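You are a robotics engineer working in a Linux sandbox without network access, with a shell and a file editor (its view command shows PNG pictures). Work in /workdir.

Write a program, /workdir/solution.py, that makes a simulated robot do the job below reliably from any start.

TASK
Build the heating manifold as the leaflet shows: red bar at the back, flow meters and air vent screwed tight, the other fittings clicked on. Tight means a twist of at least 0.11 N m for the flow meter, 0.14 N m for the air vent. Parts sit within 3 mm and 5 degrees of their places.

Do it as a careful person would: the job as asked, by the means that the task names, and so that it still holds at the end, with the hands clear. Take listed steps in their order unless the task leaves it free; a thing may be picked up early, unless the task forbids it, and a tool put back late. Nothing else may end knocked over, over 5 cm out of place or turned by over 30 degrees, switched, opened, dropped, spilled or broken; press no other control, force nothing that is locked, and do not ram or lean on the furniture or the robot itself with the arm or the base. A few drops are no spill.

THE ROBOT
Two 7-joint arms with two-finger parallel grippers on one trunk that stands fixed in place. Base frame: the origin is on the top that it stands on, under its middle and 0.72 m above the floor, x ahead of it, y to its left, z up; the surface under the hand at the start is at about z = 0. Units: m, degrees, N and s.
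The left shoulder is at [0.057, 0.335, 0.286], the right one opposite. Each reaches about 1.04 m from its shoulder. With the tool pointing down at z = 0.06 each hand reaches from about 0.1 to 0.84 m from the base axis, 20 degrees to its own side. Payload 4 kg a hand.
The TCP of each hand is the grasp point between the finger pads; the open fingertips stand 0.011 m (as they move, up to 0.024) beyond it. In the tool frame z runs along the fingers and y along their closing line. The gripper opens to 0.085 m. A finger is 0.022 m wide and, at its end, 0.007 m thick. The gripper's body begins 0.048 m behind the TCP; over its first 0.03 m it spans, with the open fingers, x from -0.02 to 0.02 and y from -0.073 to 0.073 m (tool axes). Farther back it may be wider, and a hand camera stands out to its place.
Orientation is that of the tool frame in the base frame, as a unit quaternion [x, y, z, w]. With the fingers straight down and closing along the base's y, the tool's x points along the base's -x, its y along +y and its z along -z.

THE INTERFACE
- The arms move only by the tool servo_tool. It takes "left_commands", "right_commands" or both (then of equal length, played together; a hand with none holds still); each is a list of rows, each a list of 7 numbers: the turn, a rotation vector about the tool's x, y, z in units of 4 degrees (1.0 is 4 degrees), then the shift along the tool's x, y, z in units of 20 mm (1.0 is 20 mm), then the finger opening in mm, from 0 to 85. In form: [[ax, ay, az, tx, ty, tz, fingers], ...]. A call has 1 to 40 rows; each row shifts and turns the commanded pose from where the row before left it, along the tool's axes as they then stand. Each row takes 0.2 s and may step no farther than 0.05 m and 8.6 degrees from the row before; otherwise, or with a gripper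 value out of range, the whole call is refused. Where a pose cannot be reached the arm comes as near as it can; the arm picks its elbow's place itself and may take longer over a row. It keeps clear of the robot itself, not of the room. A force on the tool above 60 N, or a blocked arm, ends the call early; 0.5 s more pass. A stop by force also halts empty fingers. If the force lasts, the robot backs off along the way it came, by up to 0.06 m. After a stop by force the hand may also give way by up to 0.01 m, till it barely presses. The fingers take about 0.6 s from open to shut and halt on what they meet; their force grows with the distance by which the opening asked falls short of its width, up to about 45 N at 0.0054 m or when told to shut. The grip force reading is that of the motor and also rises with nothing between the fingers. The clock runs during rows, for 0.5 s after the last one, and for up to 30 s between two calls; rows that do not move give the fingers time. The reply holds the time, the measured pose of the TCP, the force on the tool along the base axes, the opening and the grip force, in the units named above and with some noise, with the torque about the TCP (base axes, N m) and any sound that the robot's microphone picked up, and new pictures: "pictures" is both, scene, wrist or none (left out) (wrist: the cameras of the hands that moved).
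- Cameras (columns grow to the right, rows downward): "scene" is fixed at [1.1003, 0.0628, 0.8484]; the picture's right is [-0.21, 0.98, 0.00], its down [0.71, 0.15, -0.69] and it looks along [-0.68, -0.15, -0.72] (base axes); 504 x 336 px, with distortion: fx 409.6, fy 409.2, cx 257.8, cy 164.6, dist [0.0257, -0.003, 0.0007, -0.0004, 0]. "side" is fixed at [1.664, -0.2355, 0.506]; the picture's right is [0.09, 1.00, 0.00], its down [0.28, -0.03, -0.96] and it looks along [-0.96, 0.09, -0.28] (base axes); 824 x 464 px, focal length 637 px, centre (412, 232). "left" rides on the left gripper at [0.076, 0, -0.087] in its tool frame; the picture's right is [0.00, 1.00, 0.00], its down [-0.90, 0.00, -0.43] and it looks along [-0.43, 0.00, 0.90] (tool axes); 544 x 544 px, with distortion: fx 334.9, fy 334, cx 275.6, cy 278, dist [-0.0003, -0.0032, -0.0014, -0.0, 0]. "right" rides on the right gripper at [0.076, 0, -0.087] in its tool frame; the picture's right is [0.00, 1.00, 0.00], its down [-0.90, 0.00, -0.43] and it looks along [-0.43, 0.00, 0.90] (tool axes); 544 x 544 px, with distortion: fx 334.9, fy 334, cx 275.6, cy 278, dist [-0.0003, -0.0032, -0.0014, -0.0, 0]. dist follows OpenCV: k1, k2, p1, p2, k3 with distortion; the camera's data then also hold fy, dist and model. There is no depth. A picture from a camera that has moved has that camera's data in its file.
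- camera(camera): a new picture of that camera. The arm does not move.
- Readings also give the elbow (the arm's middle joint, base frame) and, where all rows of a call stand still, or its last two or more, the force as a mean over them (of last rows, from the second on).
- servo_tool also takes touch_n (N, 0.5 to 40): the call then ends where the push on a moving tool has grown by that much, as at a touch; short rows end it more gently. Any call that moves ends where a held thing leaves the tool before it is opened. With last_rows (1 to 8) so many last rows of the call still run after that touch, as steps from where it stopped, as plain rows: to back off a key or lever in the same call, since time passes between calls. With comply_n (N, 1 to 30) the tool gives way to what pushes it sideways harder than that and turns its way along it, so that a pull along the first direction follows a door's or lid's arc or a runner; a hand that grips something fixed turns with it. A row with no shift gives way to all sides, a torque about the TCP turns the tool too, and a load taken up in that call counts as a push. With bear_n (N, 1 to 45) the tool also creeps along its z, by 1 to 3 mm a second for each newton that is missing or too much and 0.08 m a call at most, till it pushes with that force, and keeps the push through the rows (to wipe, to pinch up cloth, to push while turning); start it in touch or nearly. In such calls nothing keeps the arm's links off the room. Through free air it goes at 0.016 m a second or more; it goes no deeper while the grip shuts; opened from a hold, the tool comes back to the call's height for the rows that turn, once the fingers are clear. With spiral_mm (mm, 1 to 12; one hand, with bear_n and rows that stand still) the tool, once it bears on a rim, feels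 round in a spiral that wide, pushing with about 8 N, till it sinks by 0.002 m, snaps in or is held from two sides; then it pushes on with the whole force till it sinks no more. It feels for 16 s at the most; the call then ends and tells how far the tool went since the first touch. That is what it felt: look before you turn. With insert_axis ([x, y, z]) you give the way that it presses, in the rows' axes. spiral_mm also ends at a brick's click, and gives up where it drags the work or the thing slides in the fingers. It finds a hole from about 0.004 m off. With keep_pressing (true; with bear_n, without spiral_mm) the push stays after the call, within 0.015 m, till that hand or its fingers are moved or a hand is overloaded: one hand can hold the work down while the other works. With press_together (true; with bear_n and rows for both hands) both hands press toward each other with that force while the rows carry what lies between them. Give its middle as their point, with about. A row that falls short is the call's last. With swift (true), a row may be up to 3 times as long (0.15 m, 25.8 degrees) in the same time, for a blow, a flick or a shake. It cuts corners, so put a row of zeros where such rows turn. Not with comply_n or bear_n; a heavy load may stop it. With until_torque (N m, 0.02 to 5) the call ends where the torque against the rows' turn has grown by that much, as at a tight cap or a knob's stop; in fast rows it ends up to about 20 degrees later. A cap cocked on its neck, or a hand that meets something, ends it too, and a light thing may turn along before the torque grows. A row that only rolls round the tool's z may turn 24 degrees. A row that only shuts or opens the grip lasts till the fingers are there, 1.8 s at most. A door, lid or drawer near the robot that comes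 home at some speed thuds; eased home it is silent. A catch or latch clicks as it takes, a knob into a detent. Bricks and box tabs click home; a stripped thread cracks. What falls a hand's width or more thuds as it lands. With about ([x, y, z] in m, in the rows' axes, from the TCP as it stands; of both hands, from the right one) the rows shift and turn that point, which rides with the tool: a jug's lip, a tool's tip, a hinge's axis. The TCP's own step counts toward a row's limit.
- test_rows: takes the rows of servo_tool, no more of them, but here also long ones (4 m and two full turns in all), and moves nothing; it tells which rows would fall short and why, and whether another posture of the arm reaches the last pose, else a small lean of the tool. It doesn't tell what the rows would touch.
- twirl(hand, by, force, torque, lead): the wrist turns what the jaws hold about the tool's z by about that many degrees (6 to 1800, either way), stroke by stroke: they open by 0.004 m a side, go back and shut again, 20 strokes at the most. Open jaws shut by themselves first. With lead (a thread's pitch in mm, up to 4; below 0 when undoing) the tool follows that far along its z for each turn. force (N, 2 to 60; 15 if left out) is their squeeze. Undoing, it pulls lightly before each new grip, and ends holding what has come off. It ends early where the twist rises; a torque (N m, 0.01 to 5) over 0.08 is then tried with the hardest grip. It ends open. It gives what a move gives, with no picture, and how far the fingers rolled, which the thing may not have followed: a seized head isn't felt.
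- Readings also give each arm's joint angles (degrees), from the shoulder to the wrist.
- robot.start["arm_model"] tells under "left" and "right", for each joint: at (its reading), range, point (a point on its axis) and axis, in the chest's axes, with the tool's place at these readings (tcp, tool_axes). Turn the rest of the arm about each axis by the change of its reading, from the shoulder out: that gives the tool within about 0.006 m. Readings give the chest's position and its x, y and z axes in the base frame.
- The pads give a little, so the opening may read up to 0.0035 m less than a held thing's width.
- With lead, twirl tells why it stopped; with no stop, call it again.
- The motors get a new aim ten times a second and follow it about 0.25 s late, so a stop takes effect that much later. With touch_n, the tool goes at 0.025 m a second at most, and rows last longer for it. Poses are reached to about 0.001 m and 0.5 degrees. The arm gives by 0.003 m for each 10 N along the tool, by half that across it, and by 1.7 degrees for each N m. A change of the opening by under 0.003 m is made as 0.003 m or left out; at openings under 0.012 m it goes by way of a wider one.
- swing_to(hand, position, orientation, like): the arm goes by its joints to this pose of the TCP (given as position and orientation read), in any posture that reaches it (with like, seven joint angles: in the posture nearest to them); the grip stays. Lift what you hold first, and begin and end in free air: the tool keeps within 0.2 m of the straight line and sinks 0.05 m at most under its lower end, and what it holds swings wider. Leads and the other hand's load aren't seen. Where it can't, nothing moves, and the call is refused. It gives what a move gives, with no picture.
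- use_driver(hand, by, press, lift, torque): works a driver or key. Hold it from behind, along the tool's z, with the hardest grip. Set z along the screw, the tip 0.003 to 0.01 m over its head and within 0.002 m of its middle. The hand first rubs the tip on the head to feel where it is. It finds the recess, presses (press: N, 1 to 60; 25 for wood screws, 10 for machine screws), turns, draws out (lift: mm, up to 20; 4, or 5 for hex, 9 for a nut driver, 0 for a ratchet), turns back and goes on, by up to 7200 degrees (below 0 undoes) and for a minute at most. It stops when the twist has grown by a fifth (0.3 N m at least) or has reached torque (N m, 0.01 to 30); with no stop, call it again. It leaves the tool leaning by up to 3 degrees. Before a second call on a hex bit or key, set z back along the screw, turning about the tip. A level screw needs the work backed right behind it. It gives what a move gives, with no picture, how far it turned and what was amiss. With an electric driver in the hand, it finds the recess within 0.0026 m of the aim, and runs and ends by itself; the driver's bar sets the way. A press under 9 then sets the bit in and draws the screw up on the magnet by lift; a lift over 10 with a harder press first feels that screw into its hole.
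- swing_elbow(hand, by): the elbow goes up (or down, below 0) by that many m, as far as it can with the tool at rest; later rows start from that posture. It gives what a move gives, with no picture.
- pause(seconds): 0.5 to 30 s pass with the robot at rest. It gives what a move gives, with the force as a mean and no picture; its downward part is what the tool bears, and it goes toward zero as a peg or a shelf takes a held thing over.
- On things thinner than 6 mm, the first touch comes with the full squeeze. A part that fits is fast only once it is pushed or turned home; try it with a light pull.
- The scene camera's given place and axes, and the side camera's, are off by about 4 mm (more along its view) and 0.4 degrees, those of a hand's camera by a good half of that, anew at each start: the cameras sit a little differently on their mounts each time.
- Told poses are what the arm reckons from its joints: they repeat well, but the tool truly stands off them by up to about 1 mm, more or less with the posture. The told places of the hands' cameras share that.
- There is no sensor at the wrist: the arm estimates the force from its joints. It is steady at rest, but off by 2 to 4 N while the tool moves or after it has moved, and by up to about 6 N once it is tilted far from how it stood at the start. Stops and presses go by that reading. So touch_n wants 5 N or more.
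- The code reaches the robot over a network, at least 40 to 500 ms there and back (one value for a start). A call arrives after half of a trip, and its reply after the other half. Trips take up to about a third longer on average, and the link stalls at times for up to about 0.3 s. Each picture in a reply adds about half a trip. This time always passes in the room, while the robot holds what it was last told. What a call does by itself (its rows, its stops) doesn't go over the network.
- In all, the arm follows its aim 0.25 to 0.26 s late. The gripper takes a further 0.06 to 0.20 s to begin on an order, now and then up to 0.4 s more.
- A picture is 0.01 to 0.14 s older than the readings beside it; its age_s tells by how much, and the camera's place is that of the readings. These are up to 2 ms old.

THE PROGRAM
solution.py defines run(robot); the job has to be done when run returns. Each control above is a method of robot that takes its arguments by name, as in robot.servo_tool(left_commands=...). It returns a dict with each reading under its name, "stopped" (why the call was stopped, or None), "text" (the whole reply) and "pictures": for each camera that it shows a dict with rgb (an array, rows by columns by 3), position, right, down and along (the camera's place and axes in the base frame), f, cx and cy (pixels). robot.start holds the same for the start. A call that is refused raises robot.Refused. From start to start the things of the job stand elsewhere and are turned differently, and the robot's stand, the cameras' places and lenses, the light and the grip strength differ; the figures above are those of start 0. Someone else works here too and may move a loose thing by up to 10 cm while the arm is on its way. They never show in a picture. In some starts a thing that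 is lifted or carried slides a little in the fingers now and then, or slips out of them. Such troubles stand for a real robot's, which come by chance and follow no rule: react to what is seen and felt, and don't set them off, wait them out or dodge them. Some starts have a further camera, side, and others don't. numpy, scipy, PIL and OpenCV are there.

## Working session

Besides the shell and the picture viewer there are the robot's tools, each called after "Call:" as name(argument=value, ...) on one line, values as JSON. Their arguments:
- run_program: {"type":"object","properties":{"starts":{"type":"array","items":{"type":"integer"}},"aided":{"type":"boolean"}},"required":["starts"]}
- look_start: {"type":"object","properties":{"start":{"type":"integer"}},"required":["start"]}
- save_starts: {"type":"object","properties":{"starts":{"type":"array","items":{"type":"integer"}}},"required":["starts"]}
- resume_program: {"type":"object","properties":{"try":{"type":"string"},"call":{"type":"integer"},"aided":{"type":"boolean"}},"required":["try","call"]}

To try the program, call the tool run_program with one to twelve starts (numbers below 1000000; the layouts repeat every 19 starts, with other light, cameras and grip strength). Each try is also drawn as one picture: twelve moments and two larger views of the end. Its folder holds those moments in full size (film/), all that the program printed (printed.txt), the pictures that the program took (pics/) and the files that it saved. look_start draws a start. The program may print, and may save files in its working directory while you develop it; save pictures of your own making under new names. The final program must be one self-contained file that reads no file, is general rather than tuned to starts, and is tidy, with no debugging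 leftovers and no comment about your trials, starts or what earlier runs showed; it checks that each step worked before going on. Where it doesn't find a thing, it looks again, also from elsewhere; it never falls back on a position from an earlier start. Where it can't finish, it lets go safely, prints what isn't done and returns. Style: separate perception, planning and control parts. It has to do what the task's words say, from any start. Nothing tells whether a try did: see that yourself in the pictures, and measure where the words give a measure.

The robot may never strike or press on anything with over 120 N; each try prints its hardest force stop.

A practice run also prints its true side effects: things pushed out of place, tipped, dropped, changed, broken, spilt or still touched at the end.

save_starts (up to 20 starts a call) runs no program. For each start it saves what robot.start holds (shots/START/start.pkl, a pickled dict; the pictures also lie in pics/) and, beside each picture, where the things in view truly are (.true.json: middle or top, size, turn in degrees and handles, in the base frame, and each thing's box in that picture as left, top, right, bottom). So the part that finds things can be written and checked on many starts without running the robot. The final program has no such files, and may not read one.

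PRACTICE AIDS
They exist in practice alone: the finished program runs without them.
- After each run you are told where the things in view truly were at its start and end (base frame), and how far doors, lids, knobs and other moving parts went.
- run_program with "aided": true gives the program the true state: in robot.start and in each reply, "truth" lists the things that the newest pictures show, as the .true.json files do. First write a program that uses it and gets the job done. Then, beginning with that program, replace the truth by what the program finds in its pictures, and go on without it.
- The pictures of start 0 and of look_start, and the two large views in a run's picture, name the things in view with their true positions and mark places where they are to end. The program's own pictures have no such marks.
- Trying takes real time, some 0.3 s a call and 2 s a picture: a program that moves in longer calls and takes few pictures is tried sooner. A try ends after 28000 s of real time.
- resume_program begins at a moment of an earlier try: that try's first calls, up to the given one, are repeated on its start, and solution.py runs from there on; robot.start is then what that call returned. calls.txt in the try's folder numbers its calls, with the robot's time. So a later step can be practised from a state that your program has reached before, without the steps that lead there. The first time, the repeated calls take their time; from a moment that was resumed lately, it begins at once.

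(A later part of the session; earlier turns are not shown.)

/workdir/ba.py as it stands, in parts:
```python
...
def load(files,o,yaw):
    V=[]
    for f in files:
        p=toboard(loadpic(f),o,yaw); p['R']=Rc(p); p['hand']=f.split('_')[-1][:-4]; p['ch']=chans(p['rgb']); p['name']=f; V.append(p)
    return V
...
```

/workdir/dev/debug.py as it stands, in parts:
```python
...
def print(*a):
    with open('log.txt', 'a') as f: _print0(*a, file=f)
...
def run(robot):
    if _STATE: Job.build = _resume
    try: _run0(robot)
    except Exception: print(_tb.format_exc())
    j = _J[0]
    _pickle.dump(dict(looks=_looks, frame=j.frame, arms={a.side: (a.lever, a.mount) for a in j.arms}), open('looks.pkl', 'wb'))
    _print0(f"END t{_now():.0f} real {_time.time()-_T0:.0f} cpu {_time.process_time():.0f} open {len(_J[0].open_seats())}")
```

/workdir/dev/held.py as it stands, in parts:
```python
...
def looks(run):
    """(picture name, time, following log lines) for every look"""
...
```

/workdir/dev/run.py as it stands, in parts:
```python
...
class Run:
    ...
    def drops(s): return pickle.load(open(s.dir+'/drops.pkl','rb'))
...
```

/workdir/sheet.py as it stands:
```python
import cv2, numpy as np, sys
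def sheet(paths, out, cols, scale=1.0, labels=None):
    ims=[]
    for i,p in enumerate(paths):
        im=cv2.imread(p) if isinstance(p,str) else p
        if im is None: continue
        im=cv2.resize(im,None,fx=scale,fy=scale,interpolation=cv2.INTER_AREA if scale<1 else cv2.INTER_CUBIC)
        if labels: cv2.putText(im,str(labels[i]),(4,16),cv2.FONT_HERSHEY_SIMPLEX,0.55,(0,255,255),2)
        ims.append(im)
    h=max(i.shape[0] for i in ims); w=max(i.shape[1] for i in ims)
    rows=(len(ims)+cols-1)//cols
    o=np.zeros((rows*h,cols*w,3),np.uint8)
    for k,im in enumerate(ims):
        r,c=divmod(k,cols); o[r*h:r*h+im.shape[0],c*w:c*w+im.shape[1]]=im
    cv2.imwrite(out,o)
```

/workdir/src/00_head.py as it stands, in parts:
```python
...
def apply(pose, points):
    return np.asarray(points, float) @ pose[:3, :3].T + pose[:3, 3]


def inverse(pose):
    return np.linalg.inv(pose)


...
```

```bash
cd /workdir && cat src/50_job.py; cat dev/debug.py
```

```text
# ======================================================================================
# The job
# ======================================================================================

class Job:
    ATTEMPTS = 5

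    def __init__(self, robot):
        self.robot = robot
        self.arms = [Arm(robot, side) for side in ("left", "right")]
        self.frame = None       # the plate's frame as first seen, brought down to the table
        self.parts = []
        self.held = None        # the plan whose part is in the fingers

    # ---- what is known -------------------------------------------------------------

    def host(self, seat):
        return next(part for part in self.parts if part.kind is seat.host)

    def target(self, seat):
        return self.host(seat).pose @ shift(*seat.place)

    def loose(self, kind):
        return [part for part in self.parts if part.kind is kind and not part.seat]

    def open_seats(self):
        return [seat for seat in SEATS if all(part.seat is not seat for part in self.parts)]

    def manifold(self):
        return [part for part in self.parts if part.seat or part.kind is PLATE]

    def with_fittings(self, host):
        return [host] + [part for part in self.parts
                         if part.seat and part.seat.host is host.kind and part.kind.fastening != "rest"]

    def terrain(self, without=None, floor=BOARD_TOP + METER.shape.height + 2, margin=16):
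        return Terrain(self.frame, [part for part in self.parts if part is not without], floor, margin)

    # ---- getting about -------------------------------------------------------------

    def fly(self, arm, goal):
        """Goes to a pose by way of the free air above everything."""
        start, end = (at_height(pose, max(HIGH, pose[2, 3])) for pose in (arm.pose, goal))
        arm.follow([start, *straight_way(start, end, arm.spin(start, end)), end, goal])

    def travel(self, arm, goal):
        """Goes to a place above the goal, no higher than the things on the way call for."""
        points, load = hand_points(arm.gap if self.held else arm.opening), None
        if self.held:
            load = self.held.part
            points = np.r_[points, apply(inverse(self.held.grasp), load.kind.shape.corners)]
        arm.follow(route(arm.pose, goal, arm.spin(arm.pose, goal), points, self.terrain(load)))

    def pointing_down(self, arm, position, roll):
        """The pose at this position with the tool down and the last joint at this angle."""
        pose = shift(*position) @ DOWN
        return shift(*position) @ turn(z=arm.roll_at(pose) - roll) @ DOWN

    def over_board(self, arm, x, y, z):
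        """The pose nearest to this place of the board, closing across the bars."""
        poses = [arm.reach.nearest(self.frame @ shift(x, y, z) @ turn(z=yaw) @ DOWN) for yaw in (0, 180)]
        return min(poses, key=lambda pose: abs(arm.roll_at(pose)))

    def doorway(self, arm):
        """Where an arm comes down over the board and goes up from it."""
        def awkwardness(x):
            return abs(np.linalg.norm((apply(self.frame, (x, -90, 0)) - arm.reach.shoulder)[:2]) - 470)
        return self.over_board(arm, min(range(-350, 300, 25), key=awkwardness), -90, 260)

    def park(self, arm):
        if arm.parked:
            return
        if arm.mount is not None:
            self.travel(arm, self.doorway(arm))
        shoulder = arm.reach.shoulder
        position = shoulder[0] + 320, shoulder[1] + 270 * np.sign(shoulder[1]), HIGH
        self.fly(arm, self.pointing_down(arm, position, np.clip(arm.roll, -90, 90)))
        arm.parked = True

    def use(self, arm):
        """Makes this the working arm, with the other out of the way."""
        for other in self.arms:
            if other is not arm:
                self.park(other)
        if arm.parked:
            self.fly(arm, self.doorway(arm))
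            arm.parked = False
        if arm.mount is None:
            self.calibrate(arm)

    # ---- looking -------------------------------------------------------------------

    def overviews(self):
        """Views of the whole table: from the fixed cameras, then from the hands."""
        for camera in ("scene", "side"):
            if camera in self.robot.start["pictures"]:
                picture = self.robot.camera(camera=camera)["pictures"][camera]
                yield View(picture, camera_pose(picture))
        for arm in self.arms:
            for x, y in product((550, 330), (300, 100, -100)):
                pose = self.pointing_down(arm, (x, y * np.sign(arm.reach.shoulder[1]), HIGH), 0)
                arm.parked = False
                self.fly(arm, arm.reach.nearest(pose))
                yield arm.look()
            self.park(arm)

    def find_plate(self):
        for arm in self.arms:
            self.park(arm)
        for view in self.overviews():
            for pose in detect(PLATE, [view], Area(np.eye(4), (0, 1000), (-750, 750)), BOARD_TOP):
                self.parts.append(Part(PLATE, pose))
                self.frame = shift(*pose[:2, 3]) @ turn(z=bearing(pose[:, 0]))
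                return
        raise Mishap("the plate is nowhere to be seen")

    def calibrate(self, arm):
        plate = self.parts[0]
        spot = min((apply(self.frame, (x, -50, 240)) for x in range(-130, 120, 20)),
                   key=lambda spot: arm.reach.strain(shift(*spot) @ DOWN))
        views = []
        for drop, rolls in ((0, (-120, -40, 40, 120)), (100, (120, 40, -40, -120))):
            for roll in rolls:
                self.travel(arm, self.pointing_down(arm, spot - (0, 0, drop), roll))
                views.append(arm.look())
        arm.mount, plate.pose = calibrate(PLATE, plate.pose, views)
        if arm.mount is None:
            raise Mishap(f"the {arm.side} camera could not be checked against the plate")

    def views_from(self, places, height=260):
        """Pictures from above these places of the board, each by the arm that gets there best."""
        def taker(place):
            pose = self.frame @ shift(*place, height) @ DOWN
            return min(self.arms, key=lambda arm: arm.reach.strain(pose) + 12 * arm.parked)
        views = []
        for arm, place in sorted(((taker(place), place) for place in places), key=lambda job: (job[0].parked, job[0].side)):
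            self.use(arm)
            arm.set_fingers(85)
            self.travel(arm, self.over_board(arm, *place, height))
            views.append(arm.look())
        return views

    def missing(self, kind):
        return sum(seat.kind is kind for seat in self.open_seats()) - len(self.loose(kind))

    def note_parts(self, kind, views, level):
        """Adds the parts of a kind that these views show and that are not known yet."""
        known = [part.body for part in self.parts]
        poses = detect(kind, views, Area(self.frame, BOARD_X, BOARD_Y), level, known)
        self.parts += [Part(kind, pose) for pose in poses[:self.missing(kind)]]

    def survey(self):
        views = self.views_from([(x, -75) for x in (-340, -130, 80, 290)])
        for kind in dict.fromkeys(seat.kind for seat in SEATS):
            self.note_parts(kind, views, BOARD_TOP + kind.raised)

    def search(self, kind, near):
        """Looks for a missing part, from this place outward."""
        near = apply(inverse(self.frame), near[:3, 3])[:2]
        places = sorted(product((-380, -250, -120, 10, 140, 270), (-170, -20)), key=lambda place: np.linalg.norm(place - near))
        views = []
        for place in [near, *places]:
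            views = views[-2:] + self.views_from([place], 220)
            self.note_parts(kind, views, BOARD_TOP + kind.raised)
            if not self.missing(kind):
                return
        raise Mishap(f"the {kind.name} is nowhere to be seen")

    def look_again(self, parts, views, reach, may_turn=False):
        """Locates parts that move as one; tells whether they were seen."""
        into = inverse(parts[0].pose)
        shape = Shape(*[solid.moved(into @ part.pose) for part in parts for solid in part.kind.shape.solids])
        others = [part.body for part in self.parts if part not in parts]
        pose = locate(shape, parts[0].pose, views, others, reach, may_turn)
        for part in parts if pose is not None else ():
            part.pose = pose @ into @ part.pose
        return pose is not None

    def look_at_part(self, arm, part, reach):
        if not self.look_again([part], [arm.look()], reach, may_turn=part.kind.period):
            raise Mishap(f"the {part.kind.name} is not where it was")

    def look_at_host(self, seat, views):
        """Locates the manifold as a whole and then, as a bar has some play on the plate, the host itself."""
        if not self.look_again(self.manifold(), views, reach=5, may_turn=len(views) > 1):
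            raise Mishap("the manifold is not where it was")
        self.look_again(self.with_fittings(self.host(seat)), views, reach=1)

    def views_along(self, plan, seat):
        """Two views from above the seat, some way apart along the bars."""
        arm, host, views = plan.arm, self.host(seat), []
        tool = at_height(host.pose @ plan.place @ plan.grasp, 160)
        arm.set_fingers(85)
        for along in (-90, 70):
            self.travel(arm, arm.reach.nearest(shift(*along * host.pose[:3, 0]) @ tool))
            views.append(arm.look())
        return views

    def check_grasp(self, plan, view):
        """Makes sure that the part is still in the hand and notes how it sits; gives how far it has slid."""
        arm, part = plan.arm, plan.part
        if not arm.holds(part.kind.width):
            raise Mishap(f"the {part.kind.name} is not in the fingers")
        expected = arm.pose @ inverse(plan.grasp)
        part.pose = locate_held(part.kind, expected, view, arm.pose)
        plan.grasp = inverse(part.pose) @ arm.pose
        return distance(expected, part.pose)

    # ---- the steps of fitting one part ---------------------------------------------

    def choose(self, seat):
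        kind = seat.kind
        targets = [self.target(other) for other in self.open_seats() if other.kind is kind]
        for part in rank_parts(self.loose(kind), targets, self.arms):
            terrain = self.terrain(part, floor=BOARD_TOP, margin=2)
            for plan in plans(part, seat, self.host(seat).pose, self.arms, terrain):
                return plan
        raise Mishap(f"no {kind.name} can be reached")

    def pick(self, plan):
        arm, part = plan.arm, plan.part
        arm.set_fingers(part.kind.width + FINGER_ROOM)
        self.travel(arm, part.pose @ plan.grasp)
        self.look_at_part(arm, part, reach=12)
        if arm.lower(part.pose @ plan.grasp):
            raise Mishap(f"the fingers met something beside the {part.kind.name}")
        self.look_at_part(arm, part, reach=4)
        error = (part.pose @ plan.grasp - arm.pose)[:2, 3]
        if np.linalg.norm(error) > 0.8:
            arm.nudge(*error)
        arm.set_fingers(0)
        if not arm.holds(part.kind.width):
            raise Mishap(f"the fingers missed the {part.kind.name}")
        part.pose = locate_gripped(part.kind, part.pose, arm.look())
        plan.grasp = inverse(part.pose) @ arm.pose
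        self.held = plan

    def aim(self, plan, seat):
        """The pose of the tool with the part home in its seat."""
        return self.host(seat).pose @ plan.place @ plan.grasp

    def carry(self, plan, seat):
        """Brings the held part to just above its seat. Small parts stop short first, to show the seat."""
        arm, kind = plan.arm, seat.kind
        stop_short = kind.fastening != "rest"
        goal = self.aim(plan, seat)
        self.travel(arm, shift(*-40 * stop_short * unit(goal[:3, 0] * (1, 1, 0))) @ goal)
        view = arm.look()
        self.check_grasp(plan, view)
        if stop_short:
            self.look_at_host(seat, [view])
        self.travel(arm, self.aim(plan, seat))
        for _ in range(4):
            if arm.lower(shift(z=kind.entry + 6) @ self.aim(plan, seat)):
                raise Mishap(f"the {kind.name} met something above its seat")
            if self.check_grasp(plan, arm.look()) < 1:
                return

    def insert(self, plan, seat, touch):
        """Lowers the held part till it bears; gives how far it then stands above its seat."""
        plan.arm.lower(shift(z=-4) @ self.aim(plan, seat), step=2, touch=touch)
        return self.height_over_seat(plan, seat)

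    def height_over_seat(self, plan, seat):
        """Reckoned at the pads, as the part may have swung between them."""
        hold = seat.kind.hold
        return apply(plan.arm.pose @ inverse(plan.grasp), hold)[2] - apply(self.target(seat), hold)[2]

    def set_down(self, plan, seat):
        if self.insert(plan, seat, touch=9) > 3.5:
            plan.arm.feel_in(15)
        if self.height_over_seat(plan, seat) > 3.5:
            raise Mishap(f"the {seat.kind.name} did not go down into its saddles")

    def press_in_fingers(self, plan, seat):
        plan.arm.press(46, lowest=plan.arm.pose[2, 3] - self.height_over_seat(plan, seat) - 3)
        if not plan.arm.snapped:
            self.check_grasp(plan, plan.arm.look())

    def press_on_top(self, plan, seat, axes):
        """For a part that is in its socket but takes more force than the pads can pass on."""
        arm, kind = plan.arm, seat.kind
        top = apply(self.target(seat), (0, 0, kind.shape.height + self.height_over_seat(plan, seat)))
        tool = pose_of(top, axes) @ shift(z=-fingertip_reach(0))
        self.let_go(arm)
        arm.follow([at_height(arm.pose, tool[2, 3] + 10), shift(z=10) @ tool])
        arm.set_fingers(0)
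        arm.lower(shift(z=-12) @ tool, step=2)
        arm.press(54, lowest=arm.pose[2, 3] - kind.entry)

    def click_on(self, plan, seat):
        arm, kind = plan.arm, seat.kind
        axes, socket_depth = arm.pose[:3, :3], min(kind.travel + 3, kind.entry - 3)
        arm.snapped = False
        if self.insert(plan, seat, touch=7) < kind.travel + 4:
            self.press_in_fingers(plan, seat)
        if not arm.snapped and self.height_over_seat(plan, seat) > socket_depth:
            arm.feel_in(20)
            self.press_in_fingers(plan, seat)
        if not arm.snapped and self.height_over_seat(plan, seat) <= socket_depth:
            self.press_on_top(plan, seat, axes)
        if not arm.snapped:
            raise Mishap(f"the {kind.name} did not click")

    def screw_in(self, plan, seat):
        arm, kind = plan.arm, seat.kind
        if self.insert(plan, seat, touch=6) > kind.travel + 3:
            arm.feel_in(10)
        if self.height_over_seat(plan, seat) > kind.travel + 3:
            raise Mishap(f"the {kind.name} did not enter its socket")
        plan.part.pose, self.held = self.target(seat), None
        full, turned, tight = 360 * kind.travel / THREAD_PITCH, 0.0, False
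        for _ in range(4):
            if not tight:
                rolled, tight = arm.twirl(1500, kind.torque)
                turned += abs(rolled)
        if not tight:
            raise Mishap(f"the {kind.name} did not come tight")
        if turned < 0.65 * full:
            arm.twirl(-turned - 90, 2 * kind.torque)
            raise Mishap(f"the {kind.name} jammed on its thread")

    def let_go(self, arm):
        arm.ease()
        if self.held:
            self.held.part.pose = arm.pose @ inverse(self.held.grasp)
            arm.set_fingers(self.held.part.kind.width + 12)
        self.held = None

    def sits_in_place(self, plan, seat, views):
        part, rests = plan.part, seat.kind.fastening == "rest"
        self.look_at_host(seat, views)
        part.pose = place = self.host(seat).pose @ plan.place
        if not self.look_again([part], views, reach=4, may_turn=rests) or distance(part.pose, place) > 2.8:
            return False
        part.pose = part.pose if rests else place
        return np.linalg.norm(rotation_between(part.pose, place)) < 2

    def inspect(self, plan, seat):
        arm, part, fastening = plan.arm, plan.part, seat.kind.fastening
        part.pose = self.host(seat).pose @ plan.place
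        self.travel(arm, shift(z=30) @ self.aim(plan, seat))
        arm.set_fingers(part.kind.width + 12)
        if fastening == "screw":
            arm.raise_elbow()
        seen = fastening != "rest" and self.sits_in_place(plan, seat, [arm.look()])
        if not (seen or self.sits_in_place(plan, seat, self.views_along(plan, seat))):
            raise Mishap(f"the {seat.kind.name} does not sit in its place")
        part.seat = seat

    def back_off(self, arm):
        """Lifts the hand clear; a part that is still in its fingers stays there."""
        arm.ease()
        if self.held:
            self.held.part.pose = arm.pose @ inverse(self.held.grasp)
        if not (self.held and arm.holds(self.held.part.kind.width)):
            self.held = None
            arm.set_fingers(min(85, arm.gap + 12))
        arm.follow([shift(z=30) @ arm.pose], step=10)

    def fit(self, seat):
        fasten = {"rest": self.set_down, "click": self.click_on, "screw": self.screw_in}[seat.kind.fastening]
        plan = None
        for _ in range(self.ATTEMPTS):
            try:
                if plan:
                    self.back_off(plan.arm)
                if plan and not self.held:
                    lost, plan = plan.part, None
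                    self.parts.remove(lost)
                    self.search(seat.kind, lost.pose)
                if not self.loose(seat.kind):
                    self.search(seat.kind, self.frame)
                if not self.held:
                    plan = self.choose(seat)
                    self.use(plan.arm)
                    if seat.kind.fastening == "rest":
                        self.look_at_host(seat, self.views_along(plan, seat))
                    self.pick(plan)
                self.carry(plan, seat)
                fasten(plan, seat)
                self.let_go(plan.arm)
                self.inspect(plan, seat)
                return
            except Mishap as mishap:
                print(f"{seat}: {mishap}")
        raise Mishap(f"gave up on the {seat}")

    def build(self):
        self.find_plate()
        self.survey()
        self.assemble()

    def assemble(self):
        for seat in self.open_seats():
            self.fit(seat)
        for arm in self.arms:
            self.park(arm)


def run(robot):
    job = Job(robot)
    try:
        job.build()
    except Mishap as mishap:
        print(mishap)


# ---------------- dev instrumentation ----------------
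import time as _time, traceback as _tb, pickle as _pickle
np.set_printoptions(precision=1, suppress=True, linewidth=200)
_J = [None]; _looks = []
_print0 = print
def print(*a):
    with open('log.txt', 'a') as f: _print0(*a, file=f)
def _b(p):
    j = _J[0]
    q = p if j is None or j.frame is None else inverse(j.frame) @ p
    return q
def _f(p):
    q = _b(p); s = 1 if q[2, 2] > 0 else -1
    return f"({q[0,3]:.1f},{q[1,3]:.1f},{q[2,3]:.1f}|{wrap(bearing(q[:,1])-90):.1f}|{np.degrees(q[0,2])*s:.1f},{np.degrees(q[1,2])*s:.1f})"
def _now():
    j = _J[0]
    return max(a.reply['time'] for a in j.arms) if j else 0
def _truth(kind, pose):
    j = _J[0]; rep = max((a.reply for a in j.arms), key=lambda r: r['time'])
    t = rep.get('truth')
    if not t: return ''
    t = [x for x in t if x['name'] == kind.name]
    if not t: return ''
    c = apply(pose, (-32.2, 0, 20) if 'bar' in kind.name and kind is not CLAMP else (0, 0, kind.shape.height / 2))
    x = min(t, key=lambda x: np.linalg.norm(1000 * np.array(x['centre']) - c))
    return f" err{(c - 1000*np.array(x['centre'])) @ j.frame[:3,:3]} tilt {x['tilt']}"
_servo0 = Arm._servo
def _extra(rep):
    return ' | '.join(x for x in rep['text'].split('\n') if x and not x.startswith(('left_', 'right_', 'time', 'chest', 'left joints', 'right joints', 'pictures'))).replace("the commanded pose now lies on the row's line, as far along as the tool got", '').replace('the force on the tool changed by as much as was asked', 'TOUCH')
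def _show(a, tag):
    if 'pictures' in tag: _looks.append(dict(t=a.reply['time'], side=a.side, pose=a.pose, gap=a.gap, truth=a.reply.get('truth')))
    l = a.reply; R = np.eye(3) if _J[0].frame is None else _J[0].frame[:3, :3]
    print(f"    {a.side[0]} t{l['time']:.0f} {tag} {_f(a.pose)} F{np.array(l[a.side+'_contact_force'])@R} g{a.gap:.1f} q{np.round(l[a.side+'_joint angles']).astype(int)} {_extra(l)}")
def _servo(self, rows, **kw):
    r = _servo0(self, rows, **kw); _show(self, f"{len(rows)}r " + ','.join(kw)); return r
Arm._servo = _servo
_tw0 = Arm.twirl
def _tw(self, *a, **k):
    r = _tw0(self, *a, **k); _show(self, f'twirl {r}'); return r
Arm.twirl = _tw
_align0 = align
_lastfit = [None]; _fits = []
def align(*a, **k):
    f = _align0(*a, **k); _lastfit[0] = f; _fits.append(f); del _fits[:-5]; return f
_la0 = Job.look_again
def _la(self, parts, views, *a, **k):
    p0 = parts[0].pose; r = _la0(self, parts, views, *a, **k); f = _lastfit[0]
    print(f"  LOC {parts[0].kind.name}+{len(parts)-1} {_f(f.pose)} d{(_b(f.pose)-_b(p0))[:3,3]} s{f.support:.2f}{_truth(parts[0].kind, f.pose)}"); return r
Job.look_again = _la
_lh0 = locate_held
def locate_held(kind, pose, view, tool, *a, **k):
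    del _fits[:]
    p = _lh0(kind, pose, view, tool, *a, **k); slid = distance(p, pose) > 1
    print(f"  HELD {kind.name} {'SLID' if slid else ''} {_f(p)} d{(p-pose)[:3,3]@tool[:3,:3]} rot{rotation_between(pose,p)@(pose[:3,:3].T@tool[:3,:3])}{_truth(kind, p)} s", *[f"{f.support:.2f}" for f in _fits]); return p
_lg0 = locate_gripped
def locate_gripped(kind, pose, view):
    p = _lg0(kind, pose, view); print(f"  GRIP {kind.name} {_f(p)} d{(_b(p)-_b(pose))[:3,3]} s{_lastfit[0].support:.2f}{_truth(kind, p)}"); return p
_det0 = detect
def detect(kind, *a, **k):
    t = _time.process_time(); r = _det0(kind, *a, **k); print(f"  DET {kind.name} {_time.process_time()-t:.1f}s", *[_f(p) for p in r]); return r
_cal0 = calibrate
def calibrate(*a, **k):
    r = _cal0(*a, **k); m = _lastfit[0].mount; print('  CAL', np.round(m[:3, 3], 2).tolist(), np.round(rotation_between(np.eye(4), m), 2).tolist(), _f(r[1]), f"s{_lastfit[0].support:.2f}"); return r
_fit0 = Job.fit
def _fit(self, seat):
    print(f"== {seat} t{_now():.1f} real {_time.time()-_T0:.0f}")
    _pickle.dump(dict(frame=self.frame.tolist(), parts=[(p.kind.name, p.pose.tolist(), SEATS.index(p.seat) if p.seat else None) for p in self.parts],
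        arms=[(None if a.mount is None else a.mount.tolist(), a.parked, a.opening, None if a.lever is None else a.lever.tolist()) for a in self.arms]), open(f'state_{_now():.1f}.pkl', 'wb'))
    return _fit0(self, seat)
Job.fit = _fit
_ch0 = Job.choose
def _ch(self, *a):
    p = _ch0(self, *a); print(f"  PLAN {p.arm.side} part{_f(p.part.pose)} tool{_f(p.part.pose @ p.grasp)} place yaw {bearing(p.place[:,0]):.0f} cost {p.cost:.0f}"); return p
Job.choose = _ch
_mi0 = Mishap.__init__
def _mi(self, *a):
    print('!! MISHAP', *a, f't{_now():.0f}'); _mi0(self, *a)
Mishap.__init__ = _mi
_ji0 = Job.__init__
def _ji(self, robot):
    _ji0(self, robot); _J[0] = self
Job.__init__ = _ji
_run0 = run
_T0 = _time.time()
_STATE = None
def _resume(self):
    kinds = {s.kind.name: s.kind for s in SEATS}; kinds['plate'] = PLATE
    self.frame = np.array(_STATE['frame'])
    self.parts = [Part(kinds[n], np.array(p), None if i is None else SEATS[i]) for n, p, i in _STATE['parts']]
    for a, (m, parked, opening, lever) in zip(self.arms, _STATE['arms']):
        a.mount = None if m is None else np.array(m); a.parked = parked; a.opening = opening; a.lever = None if lever is None else np.array(lever)
    self.assemble()
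def run(robot):
    if _STATE: Job.build = _resume
    try: _run0(robot)
    except Exception: print(_tb.format_exc())
    j = _J[0]
    _pickle.dump(dict(looks=_looks, frame=j.frame, arms={a.side: (a.lever, a.mount) for a in j.arms}), open('looks.pkl', 'wb'))
    _print0(f"END t{_now():.0f} real {_time.time()-_T0:.0f} cpu {_time.process_time():.0f} open {len(_J[0].open_seats())}")
```

```bash
cd /workdir && cat dev/run.py dev/f.sh dev/resume.py dev/x_drop.py dev/x_dropbar.py; ls runs | tr '\n' ' '; df -h . | tail -1
```

```text
exec(open('/workdir/dev/pv.py').read())
KINDS={s.kind.name:s.kind for s in SEATS}; KINDS['plate']=PLATE
class Run:
    def __init__(s,name):
        s.dir=f'/workdir/runs/{name}'; d=pickle.load(open(s.dir+'/looks.pkl','rb')); s.looks=d['looks']; s.F=d['frame']; s.arms=d['arms']
        pics=[os.path.basename(p)[:-4] for p in glob.glob(s.dir+'/pics/*.png')]
        s.pics=sorted([p for p in pics if not p.startswith('000') and ('left' in p or 'right' in p)],key=lambda p:int(p.split('_')[0]))[-len(s.looks):]
    def view(s,i):
        l=s.looks[i]; p=loadpic(f'{s.dir}/pics/{s.pics[i]}.png'); lever,mount=s.arms[l['side']]
        told=camera_pose(p); told[:3,3]=l['pose'][:3,3]-told[:3,:3]@np.array(lever)
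        v=View(p,told,np.eye(4) if mount is None else mount,[(hand_shape(round(l['gap'])),l['pose'])]); v.tool=l['pose']; v.truth=l['truth']; v.t=l['t']; v.gap=l['gap']; return v
    def at(s,t): return s.view(int(np.argmin([abs(l['t']-t) for l in s.looks])))
    def drops(s): return pickle.load(open(s.dir+'/drops.pkl','rb'))
def plain(v,s=1): return draw(v,[],s)
def crop(im,v,p,half=110,s=1):
    c=(v.project(np.array(p,float))[0]*s).astype(int); h=int(half*s)
    im=cv2.copyMakeBorder(im,h,h,h,h,cv2.BORDER_CONSTANT); c=np.clip(c,0,np.array(im.shape[1::-1])-2*h)
    return im[c[1]:c[1]+2*h,c[0]:c[0]+2*h]
f () 
{ 
    awk -v a=$2 -v b=$3 '{ if (match($0,/ t[0-9]+/)) t=substr($0,RSTART+2,RLENGTH-2)+0; if (t>=a && t<=b) print }' runs/$1/log.txt | sed 's/q\[[^]]*\]//; s/the commanded pose is now the measured one//' | cut -c1-${4:-190}
}
"""usage: resume.py RUNFOLDER TIME [extra.py] -> appends the state at that time to solution.py, prints the call number"""
import sys,glob,pickle,os
run='/workdir/runs/'+sys.argv[1]; t=float(sys.argv[2])
fs=glob.glob(run+'/**/state_*.pkl',recursive=True)
f=min(fs,key=lambda f:abs(float(os.path.basename(f)[6:-4])-t)); t=float(os.path.basename(f)[6:-4])
calls=[l.split() for l in open(run+'/calls.txt') if l[0].isdigit()]
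c=min(calls,key=lambda c:abs(float(c[1])-t))
os.system('sh /workdir/build.sh')
open('/workdir/solution.py','a').write(f"\n_STATE = {pickle.load(open(f,'rb'))!r}\n"+''.join(open(x).read() for x in sys.argv[3:]))
print(run.replace('/workdir/',''),'call',c,'state',t)

import random as _random
def _drops(self):
    rng = _random.Random(int(1e4 * abs(self.frame[0, 3])))
    for seat in SEATS[:2]: self.fit(seat)
    log = []
    for seat in SEATS[2:]:
        try:
            print('== DROP', seat)
            plan = self.choose(seat); arm = plan.arm
            self.use(arm); self.pick(plan)
            goal = self.aim(plan, seat)
            points = np.r_[hand_points(arm.gap), apply(inverse(plan.grasp), seat.kind.shape.corners)]
            way = route(arm.pose, goal, arm.spin(arm.pose, goal), points, self.terrain(plan.part))
            share = rng.choice([0, 0, rng.random(), rng.random(), rng.random()])
            top = next(i for i, p in enumerate(way) if np.linalg.norm((p - way[0])[:2, 3]) > 1)
            k = int(top + share * (len(way) - top - 1))
            if k > 6: arm.follow(way[:k - 5])
            rows = arm._rows(way[max(0, k - 5) if k > 6 else 0:k + 2], 35.0)
            arm.opening = min(85.0, seat.kind.width + 25)
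            for r in rows[-3:]: r[6] = arm.opening
            arm._servo(rows + arm._still(8))
            self.held = None; self.parts.remove(plan.part)
            arm.set_fingers(85)
            spot = arm.reach.nearest(shift(*arm.pose[:2, 3], 200) @ DOWN)[:3, 3]
            first = len(_looks)
            for roll in sorted((-120, 0, 120), reverse=arm.roll > 0):
                self.travel(arm, self.pointing_down(arm, spot, roll)); arm.look()
            log.append(dict(kind=seat.kind.name, first=first, spot=spot, share=share, origin=plan.part.pose, parts=[(p.kind.name, p.pose) for p in self.parts]))
        except Mishap as m:
            self.back_off(plan.arm)
            if plan.part in self.parts: self.parts.remove(plan.part)
        except Exception as e:
            print(_tb.format_exc())
    _pickle.dump(log, open('drops.pkl', 'wb'))
Job.assemble = _drops

import random as _random
def _drops(self):
    rng = _random.Random(int(1e4 * abs(self.frame[0, 3])))
    log = []
    for seat in SEATS[:2]:
        if seat is SEATS[0] and rng.random() < 0.4:
            self.fit(seat); continue
        try:
            plan = self.choose(seat); arm = plan.arm
            self.use(arm); self.pick(plan)
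            goal = self.aim(plan, seat)
            points = np.r_[hand_points(arm.gap), apply(inverse(plan.grasp), seat.kind.shape.corners)]
            way = route(arm.pose, goal, arm.spin(arm.pose, goal), points, self.terrain(plan.part))
            top = next(i for i, p in enumerate(way) if np.linalg.norm((p - way[0])[:2, 3]) > 1)
            k = top + rng.choice([0, 1, 2, 3, 4])
            rows = arm._rows(way[:k + 3], 35.0)
            arm.opening = 85.0
            for r in rows[-3:]: r[6] = arm.opening
            arm._servo(rows + arm._still(8))
            self.held = None; self.parts.remove(plan.part)
            spot = arm.reach.nearest(shift(*arm.pose[:2, 3], 240) @ DOWN)[:3, 3]
            first = len(_looks)
            for roll in sorted((-120, 0, 120), reverse=arm.roll > 0):
                self.travel(arm, self.pointing_down(arm, spot, roll)); arm.look()
            log.append(dict(kind=seat.kind.name, first=first, spot=spot, share=k - top, origin=plan.part.pose, parts=[(p.kind.name, p.pose) for p in self.parts]))
        except Exception as e:
            print(_tb.format_exc()); break
    _pickle.dump(log, open('drops.pkl', 'wb'))
Job.assemble = _drops
Job.survey = lambda self: [self.note_parts(k, v, 36) for v in [self.views_from([(-130, -75), (80, -75)])] for k in (FLOW_BAR, RETURN_BAR)]
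002_start16 003_start0 004_start0 005_start4 006_start4 007_start4 008_start4 009_start4 010_start4 011_start4 012_start4 013_start4 014_start0 015_start4 016_start4 017_start4 018_start2 018_start4 019_start0 019_start16 019_start2 019_start4 020_start1 020_start10 020_start12 020_start13 020_start14 020_start3 020_start30 020_start5 020_start6 020_start7 020_start8 020_start9 021_start0 021_start16 021_start2 021_start4 022_start13 022_start15 022_start17 022_start18 022_start35 022_start40 022_start42 022_start45 022_start47 022_start8 022_start9 023_start45 024_start0 024_start1 024_start16 024_start2 024_start3 024_start4 024_start5 024_start6 /dev/vda        252G  3.6G   78G   5% /
```

View /workdir/start0/pics/000_scene.png

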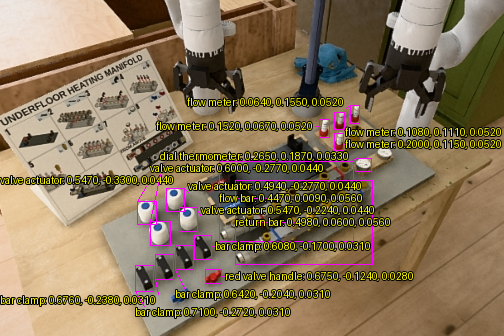

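```bash
cd /workdir && head -40 runs/022_start15/printed.txt | cut -c1-230; python - <<'E'
import pickle,glob,numpy as np
for s in sorted(glob.glob('shots/*'),key=lambda x:int(x.split('/')[1])):
    d=pickle.load(open(s+'/start.pkl','rb'))
    print(s, np.round(d['left_joint angles']).astype(int), np.round(d['right_joint angles']).astype(int), d['left_position'], d['right_position'], 'side' in d['pictures'])
E
```

```text
    l t5 23r  (384.1,596.6,385.1|83.8|0.0,0.2) F[-0.9 -0.1 -0.8] g85.0 q[ 92 -39  85  77  40 104  99] 
    r t9 15r  (377.6,-604.6,384.9|43.1|-0.0,0.1) F[ 0.9 -2.  -0.9] g85.0 q[-33  14  12  76  -3  90 -93] 
  DET plate 0.1s (407.5,-60.8,18.0|135.1|-0.0,0.0)
    l t16 38r  (62.6,-103.4,383.8|-1.6|0.1,0.0) F[-0.3 -0.6 -1.5] g85.0 q[175 -39  95  68  40 104 -20] left hand out of reach, approached as far as the arm can: row 31 (row 31: joint 1 at its end (1 is at the shoulder); short by 0
    l t18 6r  (51.3,-89.9,259.8|0.2|-0.2,-0.2) F[-0.8  0.9  1.6] g85.0 q[175 -46 100  85  45  87 -30] 
    l t19 16r  (43.7,-90.1,260.6|3.9|0.3,-0.0) F[ 0.6  0.5 -2.9] g85.0 q[175 -53  90  84  53  94 -39] left hand out of reach, approached as far as the arm can: row 2 (row 2: joint 1 at its end (1 is at the shoulder); short by 0.00
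    l t20 13r  (41.7,-90.6,261.5|4.9|0.4,-0.3) F[ 1.3  1.5 -0.3] g85.0 q[175 -53  90  84  53  93 -40] left hand out of reach, approached as far as the arm can: row 1 (row 1: joint 1 at its end (1 is at the shoulder); short by 0.01
!! MISHAP the left arm fell short of its aim t20
the left arm fell short of its aim
                                                                                                                                                                                                                                      
END t20 real 18 cpu 1 open 19
shots/0 [-30  23 -74  86  22  87 136] [-18  20 -54  92  16  77 141] [0.4163, 0.1955, 0.3518] [0.4225, -0.1812, 0.3054] True
shots/1 [-20  25 -50  82  19  82 150] [-35  33 -72  90  32  80 140] [0.4885, 0.2381, 0.3185] [0.4742, -0.2661, 0.2818] True
shots/2 [-42  21 -78  97  21  79 141] [-16  31 -54  82  25  79 142] [0.3962, 0.233, 0.3154] [0.504, -0.2034, 0.2819] True
shots/3 [ 16   2 -15  94   1  84 148] [  8  21 -30  84  11  77 141] [0.3395, 0.1619, 0.3646] [0.4444, -0.1182, 0.3011] True
shots/4 [  30   19   60  101  -17   70 -145] [ 49  22   2  69   0  89 132] [0.4297, 0.4336, 0.2646] [0.3758, 0.0237, 0.3591] True
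shots/5 [ -41   38 -100   93   37   93  121] [ -24   23   24   70   -9   89 -133] [0.3978, 0.2304, 0.336] [0.4285, -0.6291, 0.3566] True
shots/6 [  16    8   32   89   -4   84 -164] [ 31  30 -10  80   5  71 138] [0.4224, 0.3994, 0.3614] [0.4588, -0.0265, 0.2391] True
shots/7 [-35  35 -81  81  35  92 138] [ -24   24   24   80  -10   78 -132] [0.4784, 0.2576, 0.3376] [0.428, -0.6295, 0.2918] True
shots/8 [   4   28   44   83  -20   77 -140] [ 45  22  -1  87   0  71 134] [0.5006, 0.5142, 0.2697] [0.3761, -0.003, 0.2637] True
shots/9 [ -3  14 -31  94   7  74 151] [ -31   24   13   83   -6   74 -136] [0.4196, 0.1881, 0.3021] [0.4275, -0.6296, 0.2715] True
shots/10 [ -7  12 -35  90   7  80 152] [ -25   23   23   75   -9   84 -133] [0.4166, 0.1949, 0.335] [0.4283, -0.6288, 0.3279] True
shots/12 [-36  38 -81  88  38  86 134] [ 13  21 -24  80   8  81 142] [0.4773, 0.261, 0.2907] [0.4473, -0.107, 0.322] True
shots/13 [-10  12 -34 100   7  70 154] [  6  19 -31  79  10  84 143] [0.4068, 0.2142, 0.2827] [0.4415, -0.1291, 0.3439] True
shots/14 [ -18   25   26   80  -11   77 -136] [ 47  20   1  73   0  87 134] [0.4546, 0.5996, 0.2861] [0.3757, 0.0076, 0.3533] True
shots/15 [134 -45  78  89  45  99 128] [ -28   23   17   78   -7   80 -135] [0.4608, 0.2888, 0.3305] [0.427, -0.6296, 0.3087] True
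shots/16 [  -2   17   29   85   -8   80 -148] [ 44  20  -2  81   1  78 134] [0.4512, 0.497, 0.3234] [0.3765, -0.0026, 0.3081] True
shots/17 [-20  31 -56  85  26  78 143] [ -21   24   28   77  -11   82 -131] [0.4977, 0.2175, 0.2752] [0.4266, -0.6294, 0.3163] True
shots/18 [ -14   18   27   93   -8   71 -138] [ 44  21  -4  81   1  78 132] [0.411, 0.5601, 0.2728] [0.3759, 0.0024, 0.3025] True
```

```bash
cd /workdir && grep -n "== dial" runs/022_start45/printed.txt; awk '/== dial/{c++} c==1' runs/022_start45/printed.txt | sed 's/q\[[^]]*\]//' | cut -c1-170 | head -24; echo; awk '/== flow bar/{c++} c==1' runs/022_start45/printed.txt | sed 's/q\[[^]]*\]//' | cut -c1-170 | sed -n 10,34p
```

```text
569:== dial thermometer at (-150, 0) mm on the flow bar t1321.7 real 2062
605:== dial thermometer at (-150, 0) mm on the return bar t1370.2 real 2138
== dial thermometer at (-150, 0) mm on the flow bar t1321.7 real 2062
  PLAN right part(298.7,-127.6,20.0|-0.0|-0.0,0.0) tool(298.7,-127.6,54.4|-0.0|-0.0,0.0) place yaw 0 cost 7
    r t1323 1r  (67.3,-47.0,162.3|0.2|0.2,0.1) F[-0.4 -0.1 -0.7] g56.7  
    r t1327 16r  (299.0,-126.3,116.3|0.3|0.1,0.0) F[-0.9  0.4 -0.5] g56.7  
    r t1328 1r pictures (299.0,-126.4,116.5|0.3|-0.0,0.1) F[-0.9  0.4 -0.5] g56.7  
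  LOC dial thermometer+0 (296.6,-131.6,20.2|-0.0|-0.0,0.0) d[-2.1 -4.   0.2] s0.71 err[79.  -3.5  0.2] tilt 0
    r t1332 17r touch_n (297.1,-132.3,53.4|-0.2|0.1,0.0) F[-0.6  0.8  1.2] g56.7  
    r t1333 1r pictures (297.1,-132.4,53.6|-0.2|0.1,0.0) F[-0.6  0.8  1.1] g56.7  
  LOC dial thermometer+0 (296.8,-131.3,20.6|-0.0|-0.0,0.0) d[0.2 0.3 0.6] s0.61 err[79.2 -3.2  0.6] tilt 0
    r t1335 4r  (297.0,-130.8,53.3|-0.2|0.1,0.0) F[-0.8  0.7  0.7] g56.7  
    r t1337 1r  (296.5,-131.7,53.4|-0.4|-0.2,0.2) F[-1.2 -1.5  2.4] g40.0  
    r t1338 1r pictures (296.6,-131.6,53.2|-0.4|-0.1,0.3) F[-1.8 -3.8  0.2] g40.0  
  GRIP dial thermometer (296.9,-131.4,20.0|-0.0|-0.0,0.0) d[ 0.1 -0.2  0. ] s0.49 err[79.4 -3.4 -0. ] tilt 0
    r t1345 31r  (-117.7,33.6,193.1|-0.2|0.0,-0.1) F[ 1.4  1.1 -0.1] g40.0  
    r t1346 1r pictures (-117.6,33.4,193.1|-0.2|0.0,-0.1) F[ 1.3  1.1 -0.1] g40.0  
  HELD dial thermometer SLID (-116.9,33.6,161.0|0.3|-4.0,-0.4) d[-0.4 -0.3 -1.1] rot[ 0.  -4.1 -0. ] err[-336.7  151.6  140.9] tilt 0 s 0.32 0.41 0.58
  LOC plate+15 (-7.3,0.6,18.3|0.1|-0.0,0.0) d[-0.5  6.9  0.3] s0.60
  LOC flow bar+5 (-6.6,43.7,46.0|0.1|-0.0,0.0) d[-0.4 -0.1  0. ] s0.57 err[-1.5 -0.4  0. ] tilt 0
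    r t1348 6r  (-155.4,43.6,152.9|-0.2|4.0,0.3) F[0.4 0.6 0. ] g40.0  
    r t1350 8r touch_n (-155.1,43.2,130.5|-0.3|4.0,0.3) F[-0.4  0.4  0.8] g40.0  
    r t1351 1r pictures (-155.1,43.0,130.8|-0.3|4.0,0.3) F[-0.5  0.4  0.7] g40.0  
  HELD dial thermometer  (-156.6,43.0,98.7|0.1|-0.0,-0.0) d[ 0.   0.1 -0. ] rot[0. 0. 0.] err[-375.6  161.2   78.7] tilt 0 s 0.55 0.53
    r t1354 13r touch_n (-155.8,43.0,121.3|-0.3|4.1,0.3) F[-1.6  0.7 -3.4] g40.0  stopped in row 9 (right hand): TOUCH; 
    r t1356 6r  (-155.6,43.2,121.1|-0.2|4.2,0.5) F[-2.8 -0.6  2.6] g40.0  

    r t165 13r  (-29.7,-132.6,117.4|-179.8|-0.1,-0.0) F[ 1.2  1.5 -0.8] g48.0  
    r t166 1r pictures (-29.6,-132.5,117.5|-179.8|-0.1,-0.0) F[ 1.3  1.6 -0.7] g48.0  
  LOC flow bar+0 (-4.6,-131.4,35.5|0.1|-0.0,-0.0) d[-0.7  1.4 -0.5] s0.76 err[ 0.2 -0.1 -0.5] tilt 0
    r t169 13r touch_n (-29.8,-131.3,69.1|-179.8|-0.1,-0.0) F[-0.5  0.1  0.5] g48.0  
    r t170 1r pictures (-29.9,-131.5,69.5|-179.8|-0.1,-0.0) F[-0.5  0.1  0.5] g48.0  
  LOC flow bar+0 (-5.1,-131.5,35.9|0.1|-0.0,-0.0) d[-0.5 -0.1 -0.1] s0.64 err[-0.3 -0.2 -0.1] tilt 0
    r t172 1r  (-29.9,-131.2,69.1|179.8|0.1,0.3) F[-0.9  0.5  0.4] g31.9  
    r t173 1r pictures (-29.9,-131.2,69.1|179.9|0.1,0.3) F[-0.4  0.8  0.6] g31.9  
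  GRIP flow bar (-5.0,-131.4,36.0|0.2|-0.0,-0.0) d[ 0.1  0.1 -0. ] s0.64 err[-0.2 -0.1 -0. ] tilt 0
    r t177 17r  (-29.1,38.2,144.2|179.6|-0.0,0.1) F[-0.4  0.4 -6.4] g31.9  
    r t178 1r pictures (-29.2,38.1,143.9|179.6|-0.0,0.1) F[-0.4  0.4 -6.4] g31.9  
  HELD flow bar  (-4.2,38.0,110.9|-0.2|-0.2,-0.2) d[ 0.  -0.1 -0. ] rot[ 0.  0. -0.] err[-0.5  1.1 -1.2] tilt 0 s 0.64 0.64
    r t180 4r  (-30.0,38.9,143.8|-179.9|0.3,0.4) F[ 0.4  0.5 -6.7] g31.9  
    r t183 12r touch_n (-28.6,39.4,99.1|179.6|-0.1,-0.0) F[ 0.3  1.  -7.4] g31.9  
    r t184 1r pictures (-28.8,39.3,99.3|179.6|-0.1,-0.0) F[ 0.2  1.1 -7.3] g31.9  
  HELD flow bar  (-3.7,39.2,66.3|-0.2|-0.2,-0.3) d[-0. -0.  0.] rot[0. 0. 0.] err[-0.8  1.6 -0.8] tilt 0 s 0.66 0.66
    r t188 15r touch_n (-29.3,39.3,78.4|179.6|0.2,0.2) F[ 1.5  1.3 -7.1] g31.9  stopped in row 15 (right hand): TOUCH; 
    r t189 1r  (-29.5,39.0,78.6|179.6|0.3,0.2) F[ 1.3  0.6 -1. ] g44.3  
    r t191 8r  (-29.3,39.3,126.5|179.7|0.2,0.2) F[ 0.4  0.3 -1. ] g44.3  
    r t193 1r  (-29.3,39.3,126.3|179.6|0.2,0.2) F[ 0.4  0.3 -1. ] g84.9  
    r t195 9r  (-119.3,38.4,160.4|179.9|0.1,0.3) F[-1.5 -0.1 -1. ] g84.9  
    r t196 1r pictures (-119.3,38.4,160.7|179.9|0.1,0.3) F[-1.5 -0.1 -1. ] g84.9  
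    r t199 11r  (40.6,39.5,160.2|179.8|0.1,0.3) F[-1.1  0.4 -0.1] g84.9  
    r t200 1r pictures (40.6,39.5,160.0|179.8|0.0,0.3) F[-1.2  0.4 -0.1] g84.9  
  LOC plate+0 (-4.5,-3.0,16.8|-0.0|-0.0,-0.0) d[-0.1  0.1 -1.2] s0.86
```

```bash
cd /workdir && cat dev/pv.py; python - <<'E'
exec(open('/workdir/dev/run.py').read())
for rn in ['021_start0','021_start4','021_start2','021_start16']+[f'024_start{i}' for i in (0,4,2,16,1,6,3,5)]:
    R=Run(rn); Fi=inverse(R.F)
    prev=[]
    for k,d in enumerate(R.drops()):
        tr={}
        for i in range(3):
            for x in R.looks[d['first']+i]['truth'] or []:
                if x['name']==d['kind']: tr[tuple(x['centre'])]=x
        out=[]
        for c,x in tr.items():
            c=1000*np.array(c)
            if any(n==d['kind'] and np.linalg.norm((p[:3,3]-c)[:2])<6 for n,p in d['parts']): continue
            if any(np.linalg.norm(c-p)<3 for p in prev): continue
            prev.append(c); out.append(f"{np.round(apply(Fi,c)).astype(int)} tilt {x['tilt']}")
        print(rn[4:],k,d['kind'][:14],f"{d['share']:.1f}",np.round(apply(Fi,d['spot'])[:2]).astype(int),*out)
E
```

```text
import sys,json,pickle,glob,os,time
sys.path.insert(0,'/workdir')
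from sheet import sheet
for f in sorted(glob.glob('/workdir/src/*.py')): exec(compile(open(f).read(),f,'exec'))
np.set_printoptions(precision=2,suppress=True,linewidth=170)
def loadpic(path):
    d=json.load(open(path.replace('.png','.json'))); d['rgb']=cv2.imread(path)[:,:,::-1].copy(); return d
def draw(view,items,s=2,others=()):
    im=cv2.resize((255*(view.rgb.clip(0,255)[:,:,::-1]/255)**0.8).astype(np.uint8),None,fx=s,fy=s,interpolation=cv2.INTER_CUBIC)
    for shape,pose in items:
        pts,n,c=outline(shape,pose,view,[o for o in list(items)+list(others) if o[1] is not pose])
        if not len(pts): continue
        off=measure_edges(view,pts,n,c,2)[0]
        for p,o in zip(view.project(pts)[0],off):
            cv2.circle(im,tuple(((p+.5)*s*4-2).astype(int)),4,(0,255,0) if abs(o)<1 else (255,0,255),-1,cv2.LINE_AA,2)
    return im
CAM=pose_of((76,0,-87),np.array([[0,1,0],[-0.9032,0,-0.4293],[-0.4293,0,0.9032]]).T)
def board_of(n):
    t=[t for t in json.load(open(f'/workdir/shots/{n}/pics/000_scene.true.json'))['things'] if t['name']=='flow bar'][0]
    return shift(t['centre'][0]*1000,t['centre'][1]*1000,0)@turn(z=t['yaw'])@shift(32.2,128)
def V(run,n,M=np.eye(4),gap=85):
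    p=loadpic(f'/workdir/runs/{run}/pics/{n}.png'); v=View(p,M); v.tool=v.told@inverse(CAM); v.blockers=[(hand_shape(gap),v.tool)]; return v
start0 0 bar clamp 0.8 [50 21] [12  7 37] tilt 0
start0 1 bar clamp 0.0 [-318 -100] [-356 -104   31] tilt 0
start0 2 bar clamp 0.0 [-380  -93] [-405 -106   31] tilt 0
start0 3 bar clamp 0.2 [-206  -82] [-244 -102   31] tilt 0
start0 4 flow meter 0.0 [191 -13] [231 -63  38] tilt 115
start0 5 flow meter 0.0 [193  46] [240   4  45] tilt 100
start0 6 flow meter 0.2 [215  45] [222 -18  45] tilt 99 [268 141  13] tilt 99
start0 7 flow meter 0.7 [146  47] [195  43  50] tilt 0
start0 8 air vent 0.0 [259  -6]
start0 9 valve actuator 0.6 [-157  -31] [-297  -45   38] tilt 90
start0 10 valve actuator 0.5 [-123  -30] [-164    6   51] tilt 170
start0 11 valve actuator 0.0 [-290   43] [-329   51   44] tilt 0
start0 12 valve actuator 0.0 [-216   42] [-253   49   44] tilt 0
start0 13 dial thermomet 0.0 [ 278 -107]
start0 14 dial thermomet 0.0 [ 197 -112] [ 234 -121   33] tilt 0
start0 15 red valve hand 0.9 [-184   32] [-206  -22   90] tilt 0
start4 0 bar clamp 1.0 [104  38] [84  3 48] tilt 90
start4 1 bar clamp 0.0 [-315  -93] [-374 -122   31] tilt 0
start4 2 bar clamp 0.4 [-283  -47] [-309  -81   27] tilt 90
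start4 3 flow meter 0.6 [29 11] [ 86  -5 104] tilt 0
start4 4 flow meter 0.8 [ 6 37] [-25 -20  37] tilt 100
start4 5 flow meter 0.0 [233  37] [272  37  52] tilt 0
start4 6 flow meter 0.0 [296  38] [334  -4  45] tilt 100
start4 7 air vent 0.0 [238 -14]
start4 8 valve actuator 0.0 [-311  -40] [-348  -41   44] tilt 0
start4 9 valve actuator 0.0 [-236  -38] [-275  -38   44] tilt 0
start4 10 valve actuator 0.0 [-311   28] [-197  120   20] tilt 90
start4 11 valve actuator 0.6 [-65 -14] [-110   -7   78] tilt 32
start4 12 dial thermomet 0.7 [-49  -3]
start4 13 dial thermomet 0.9 [-139  -51] [-195 -136   30] tilt 36
start4 14 red valve hand 0.0 [-279 -163] [-293 -201   28] tilt 0
start4 15 blue valve han 0.0 [-345 -175]
start2 0 bar clamp 0.1 [-274  -90] [-312 -102   31] tilt 0
start2 1 bar clamp 0.5 [-103  -67] [-158  -92   34] tilt 151
start2 2 bar clamp 0.3 [-298  -48] [-344  -72   31] tilt 0
start2 3 bar clamp 0.0 [-239  -93] [-280 -107   31] tilt 0
start2 4 flow meter 0.0 [175 -10] [215 -20  52] tilt 0
start2 5 flow meter 0.3 [122  50] [239  59  45] tilt 99 [-5 19 37] tilt 100
start2 6 flow meter 0.7 [130  49] [277  48  52] tilt 0 [182  -1  31] tilt 100
start2 7 air vent 0.7 [176  32]
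start2 8 valve actuator 0.7 [-154  -33] [-257 -104   38] tilt 90
start2 9 valve actuator 0.0 [-233  -28] [-270  -29   44] tilt 0
start2 10 valve actuator 0.2 [-229   22] [-327   38   38] tilt 90
start2 11 valve actuator 0.0 [-232   39] [-270   48   44] tilt 0
start2 12 dial thermomet 0.0 [ 264 -104]
start2 13 dial thermomet 0.4 [ 34 -77] [ 71 -85  31] tilt 0
start2 14 red valve hand 0.9 [-198   30] [-234   -9   26] tilt 90
start2 15 blue valve han 0.8 [-201  -49]
start16 0 bar clamp 0.1 [-245  -92] [-299 -112   31] tilt 0
start16 1 bar clamp 0.3 [-167  -88] [-207  -93   31] tilt 0
start16 2 bar clamp 0.3 [-288  -55] [-299  -61   31] tilt 0
start16 3 bar clamp 0.0 [-227 -101] [-264 -119   31] tilt 0
start16 4 flow meter 0.2 [149 -13] [199 -24  50] tilt 19
start16 5 flow meter 0.3 [116  37] [125 125  13] tilt 100
start16 6 flow meter 0.0 [250  35] [270  35  51] tilt 5
start16 7 flow meter 0.0 [313  36] [346  56  41] tilt 122
start16 8 air vent 0.1 [256 -16]
start16 9 valve actuator 0.0 [-295  -35] [-334  -36   44] tilt 0
start16 10 valve actuator 0.1 [-221  -36] [-259  -34   44] tilt 0
start16 11 valve actuator 0.4 [-159    0] [-204   -6   86] tilt 47
start16 12 valve actuator 0.0 [-220   32] [-257   39   44] tilt 0 [-217   -1   44] tilt 0
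start16 13 dial thermomet 0.6 [ 22 -22]
start16 14 dial thermomet 0.2 [ 119 -104] [ 164 -114   31] tilt 0
start16 15 red valve hand 0.9 [-187   21] [-176  -11   34] tilt 90
start16 16 blue valve han 0.5 [-256 -107]
start0 0 flow bar 1.0 [-12 -45] [-19 -78  42] tilt 74
start0 1 return bar 4.0 [-11 -54] [ -22 -159   53] tilt 135
start4 0 flow bar 4.0 [-31   0] [-39 -48  70] tilt 67
start4 1 return bar 1.0 [ -31 -125] [ -39 -168   56] tilt 45
start16 0 return bar 4.0 [-15 -66] [ -25 -144   60] tilt 68
start1 0 flow bar 2.0 [  52 -106] [ -28 -150   59] tilt 72
start6 0 return bar 4.0 [-21 -67] [-28 -91  52] tilt 54
start3 0 flow bar 2.0 [-14 -42] [-60 -99  55] tilt 57
start5 0 flow bar 2.0 [-15 -32] [-22 -88  53] tilt 52
start5 1 return bar 0.0 [ -15 -139] [  49 -539 -701] tilt 90
```

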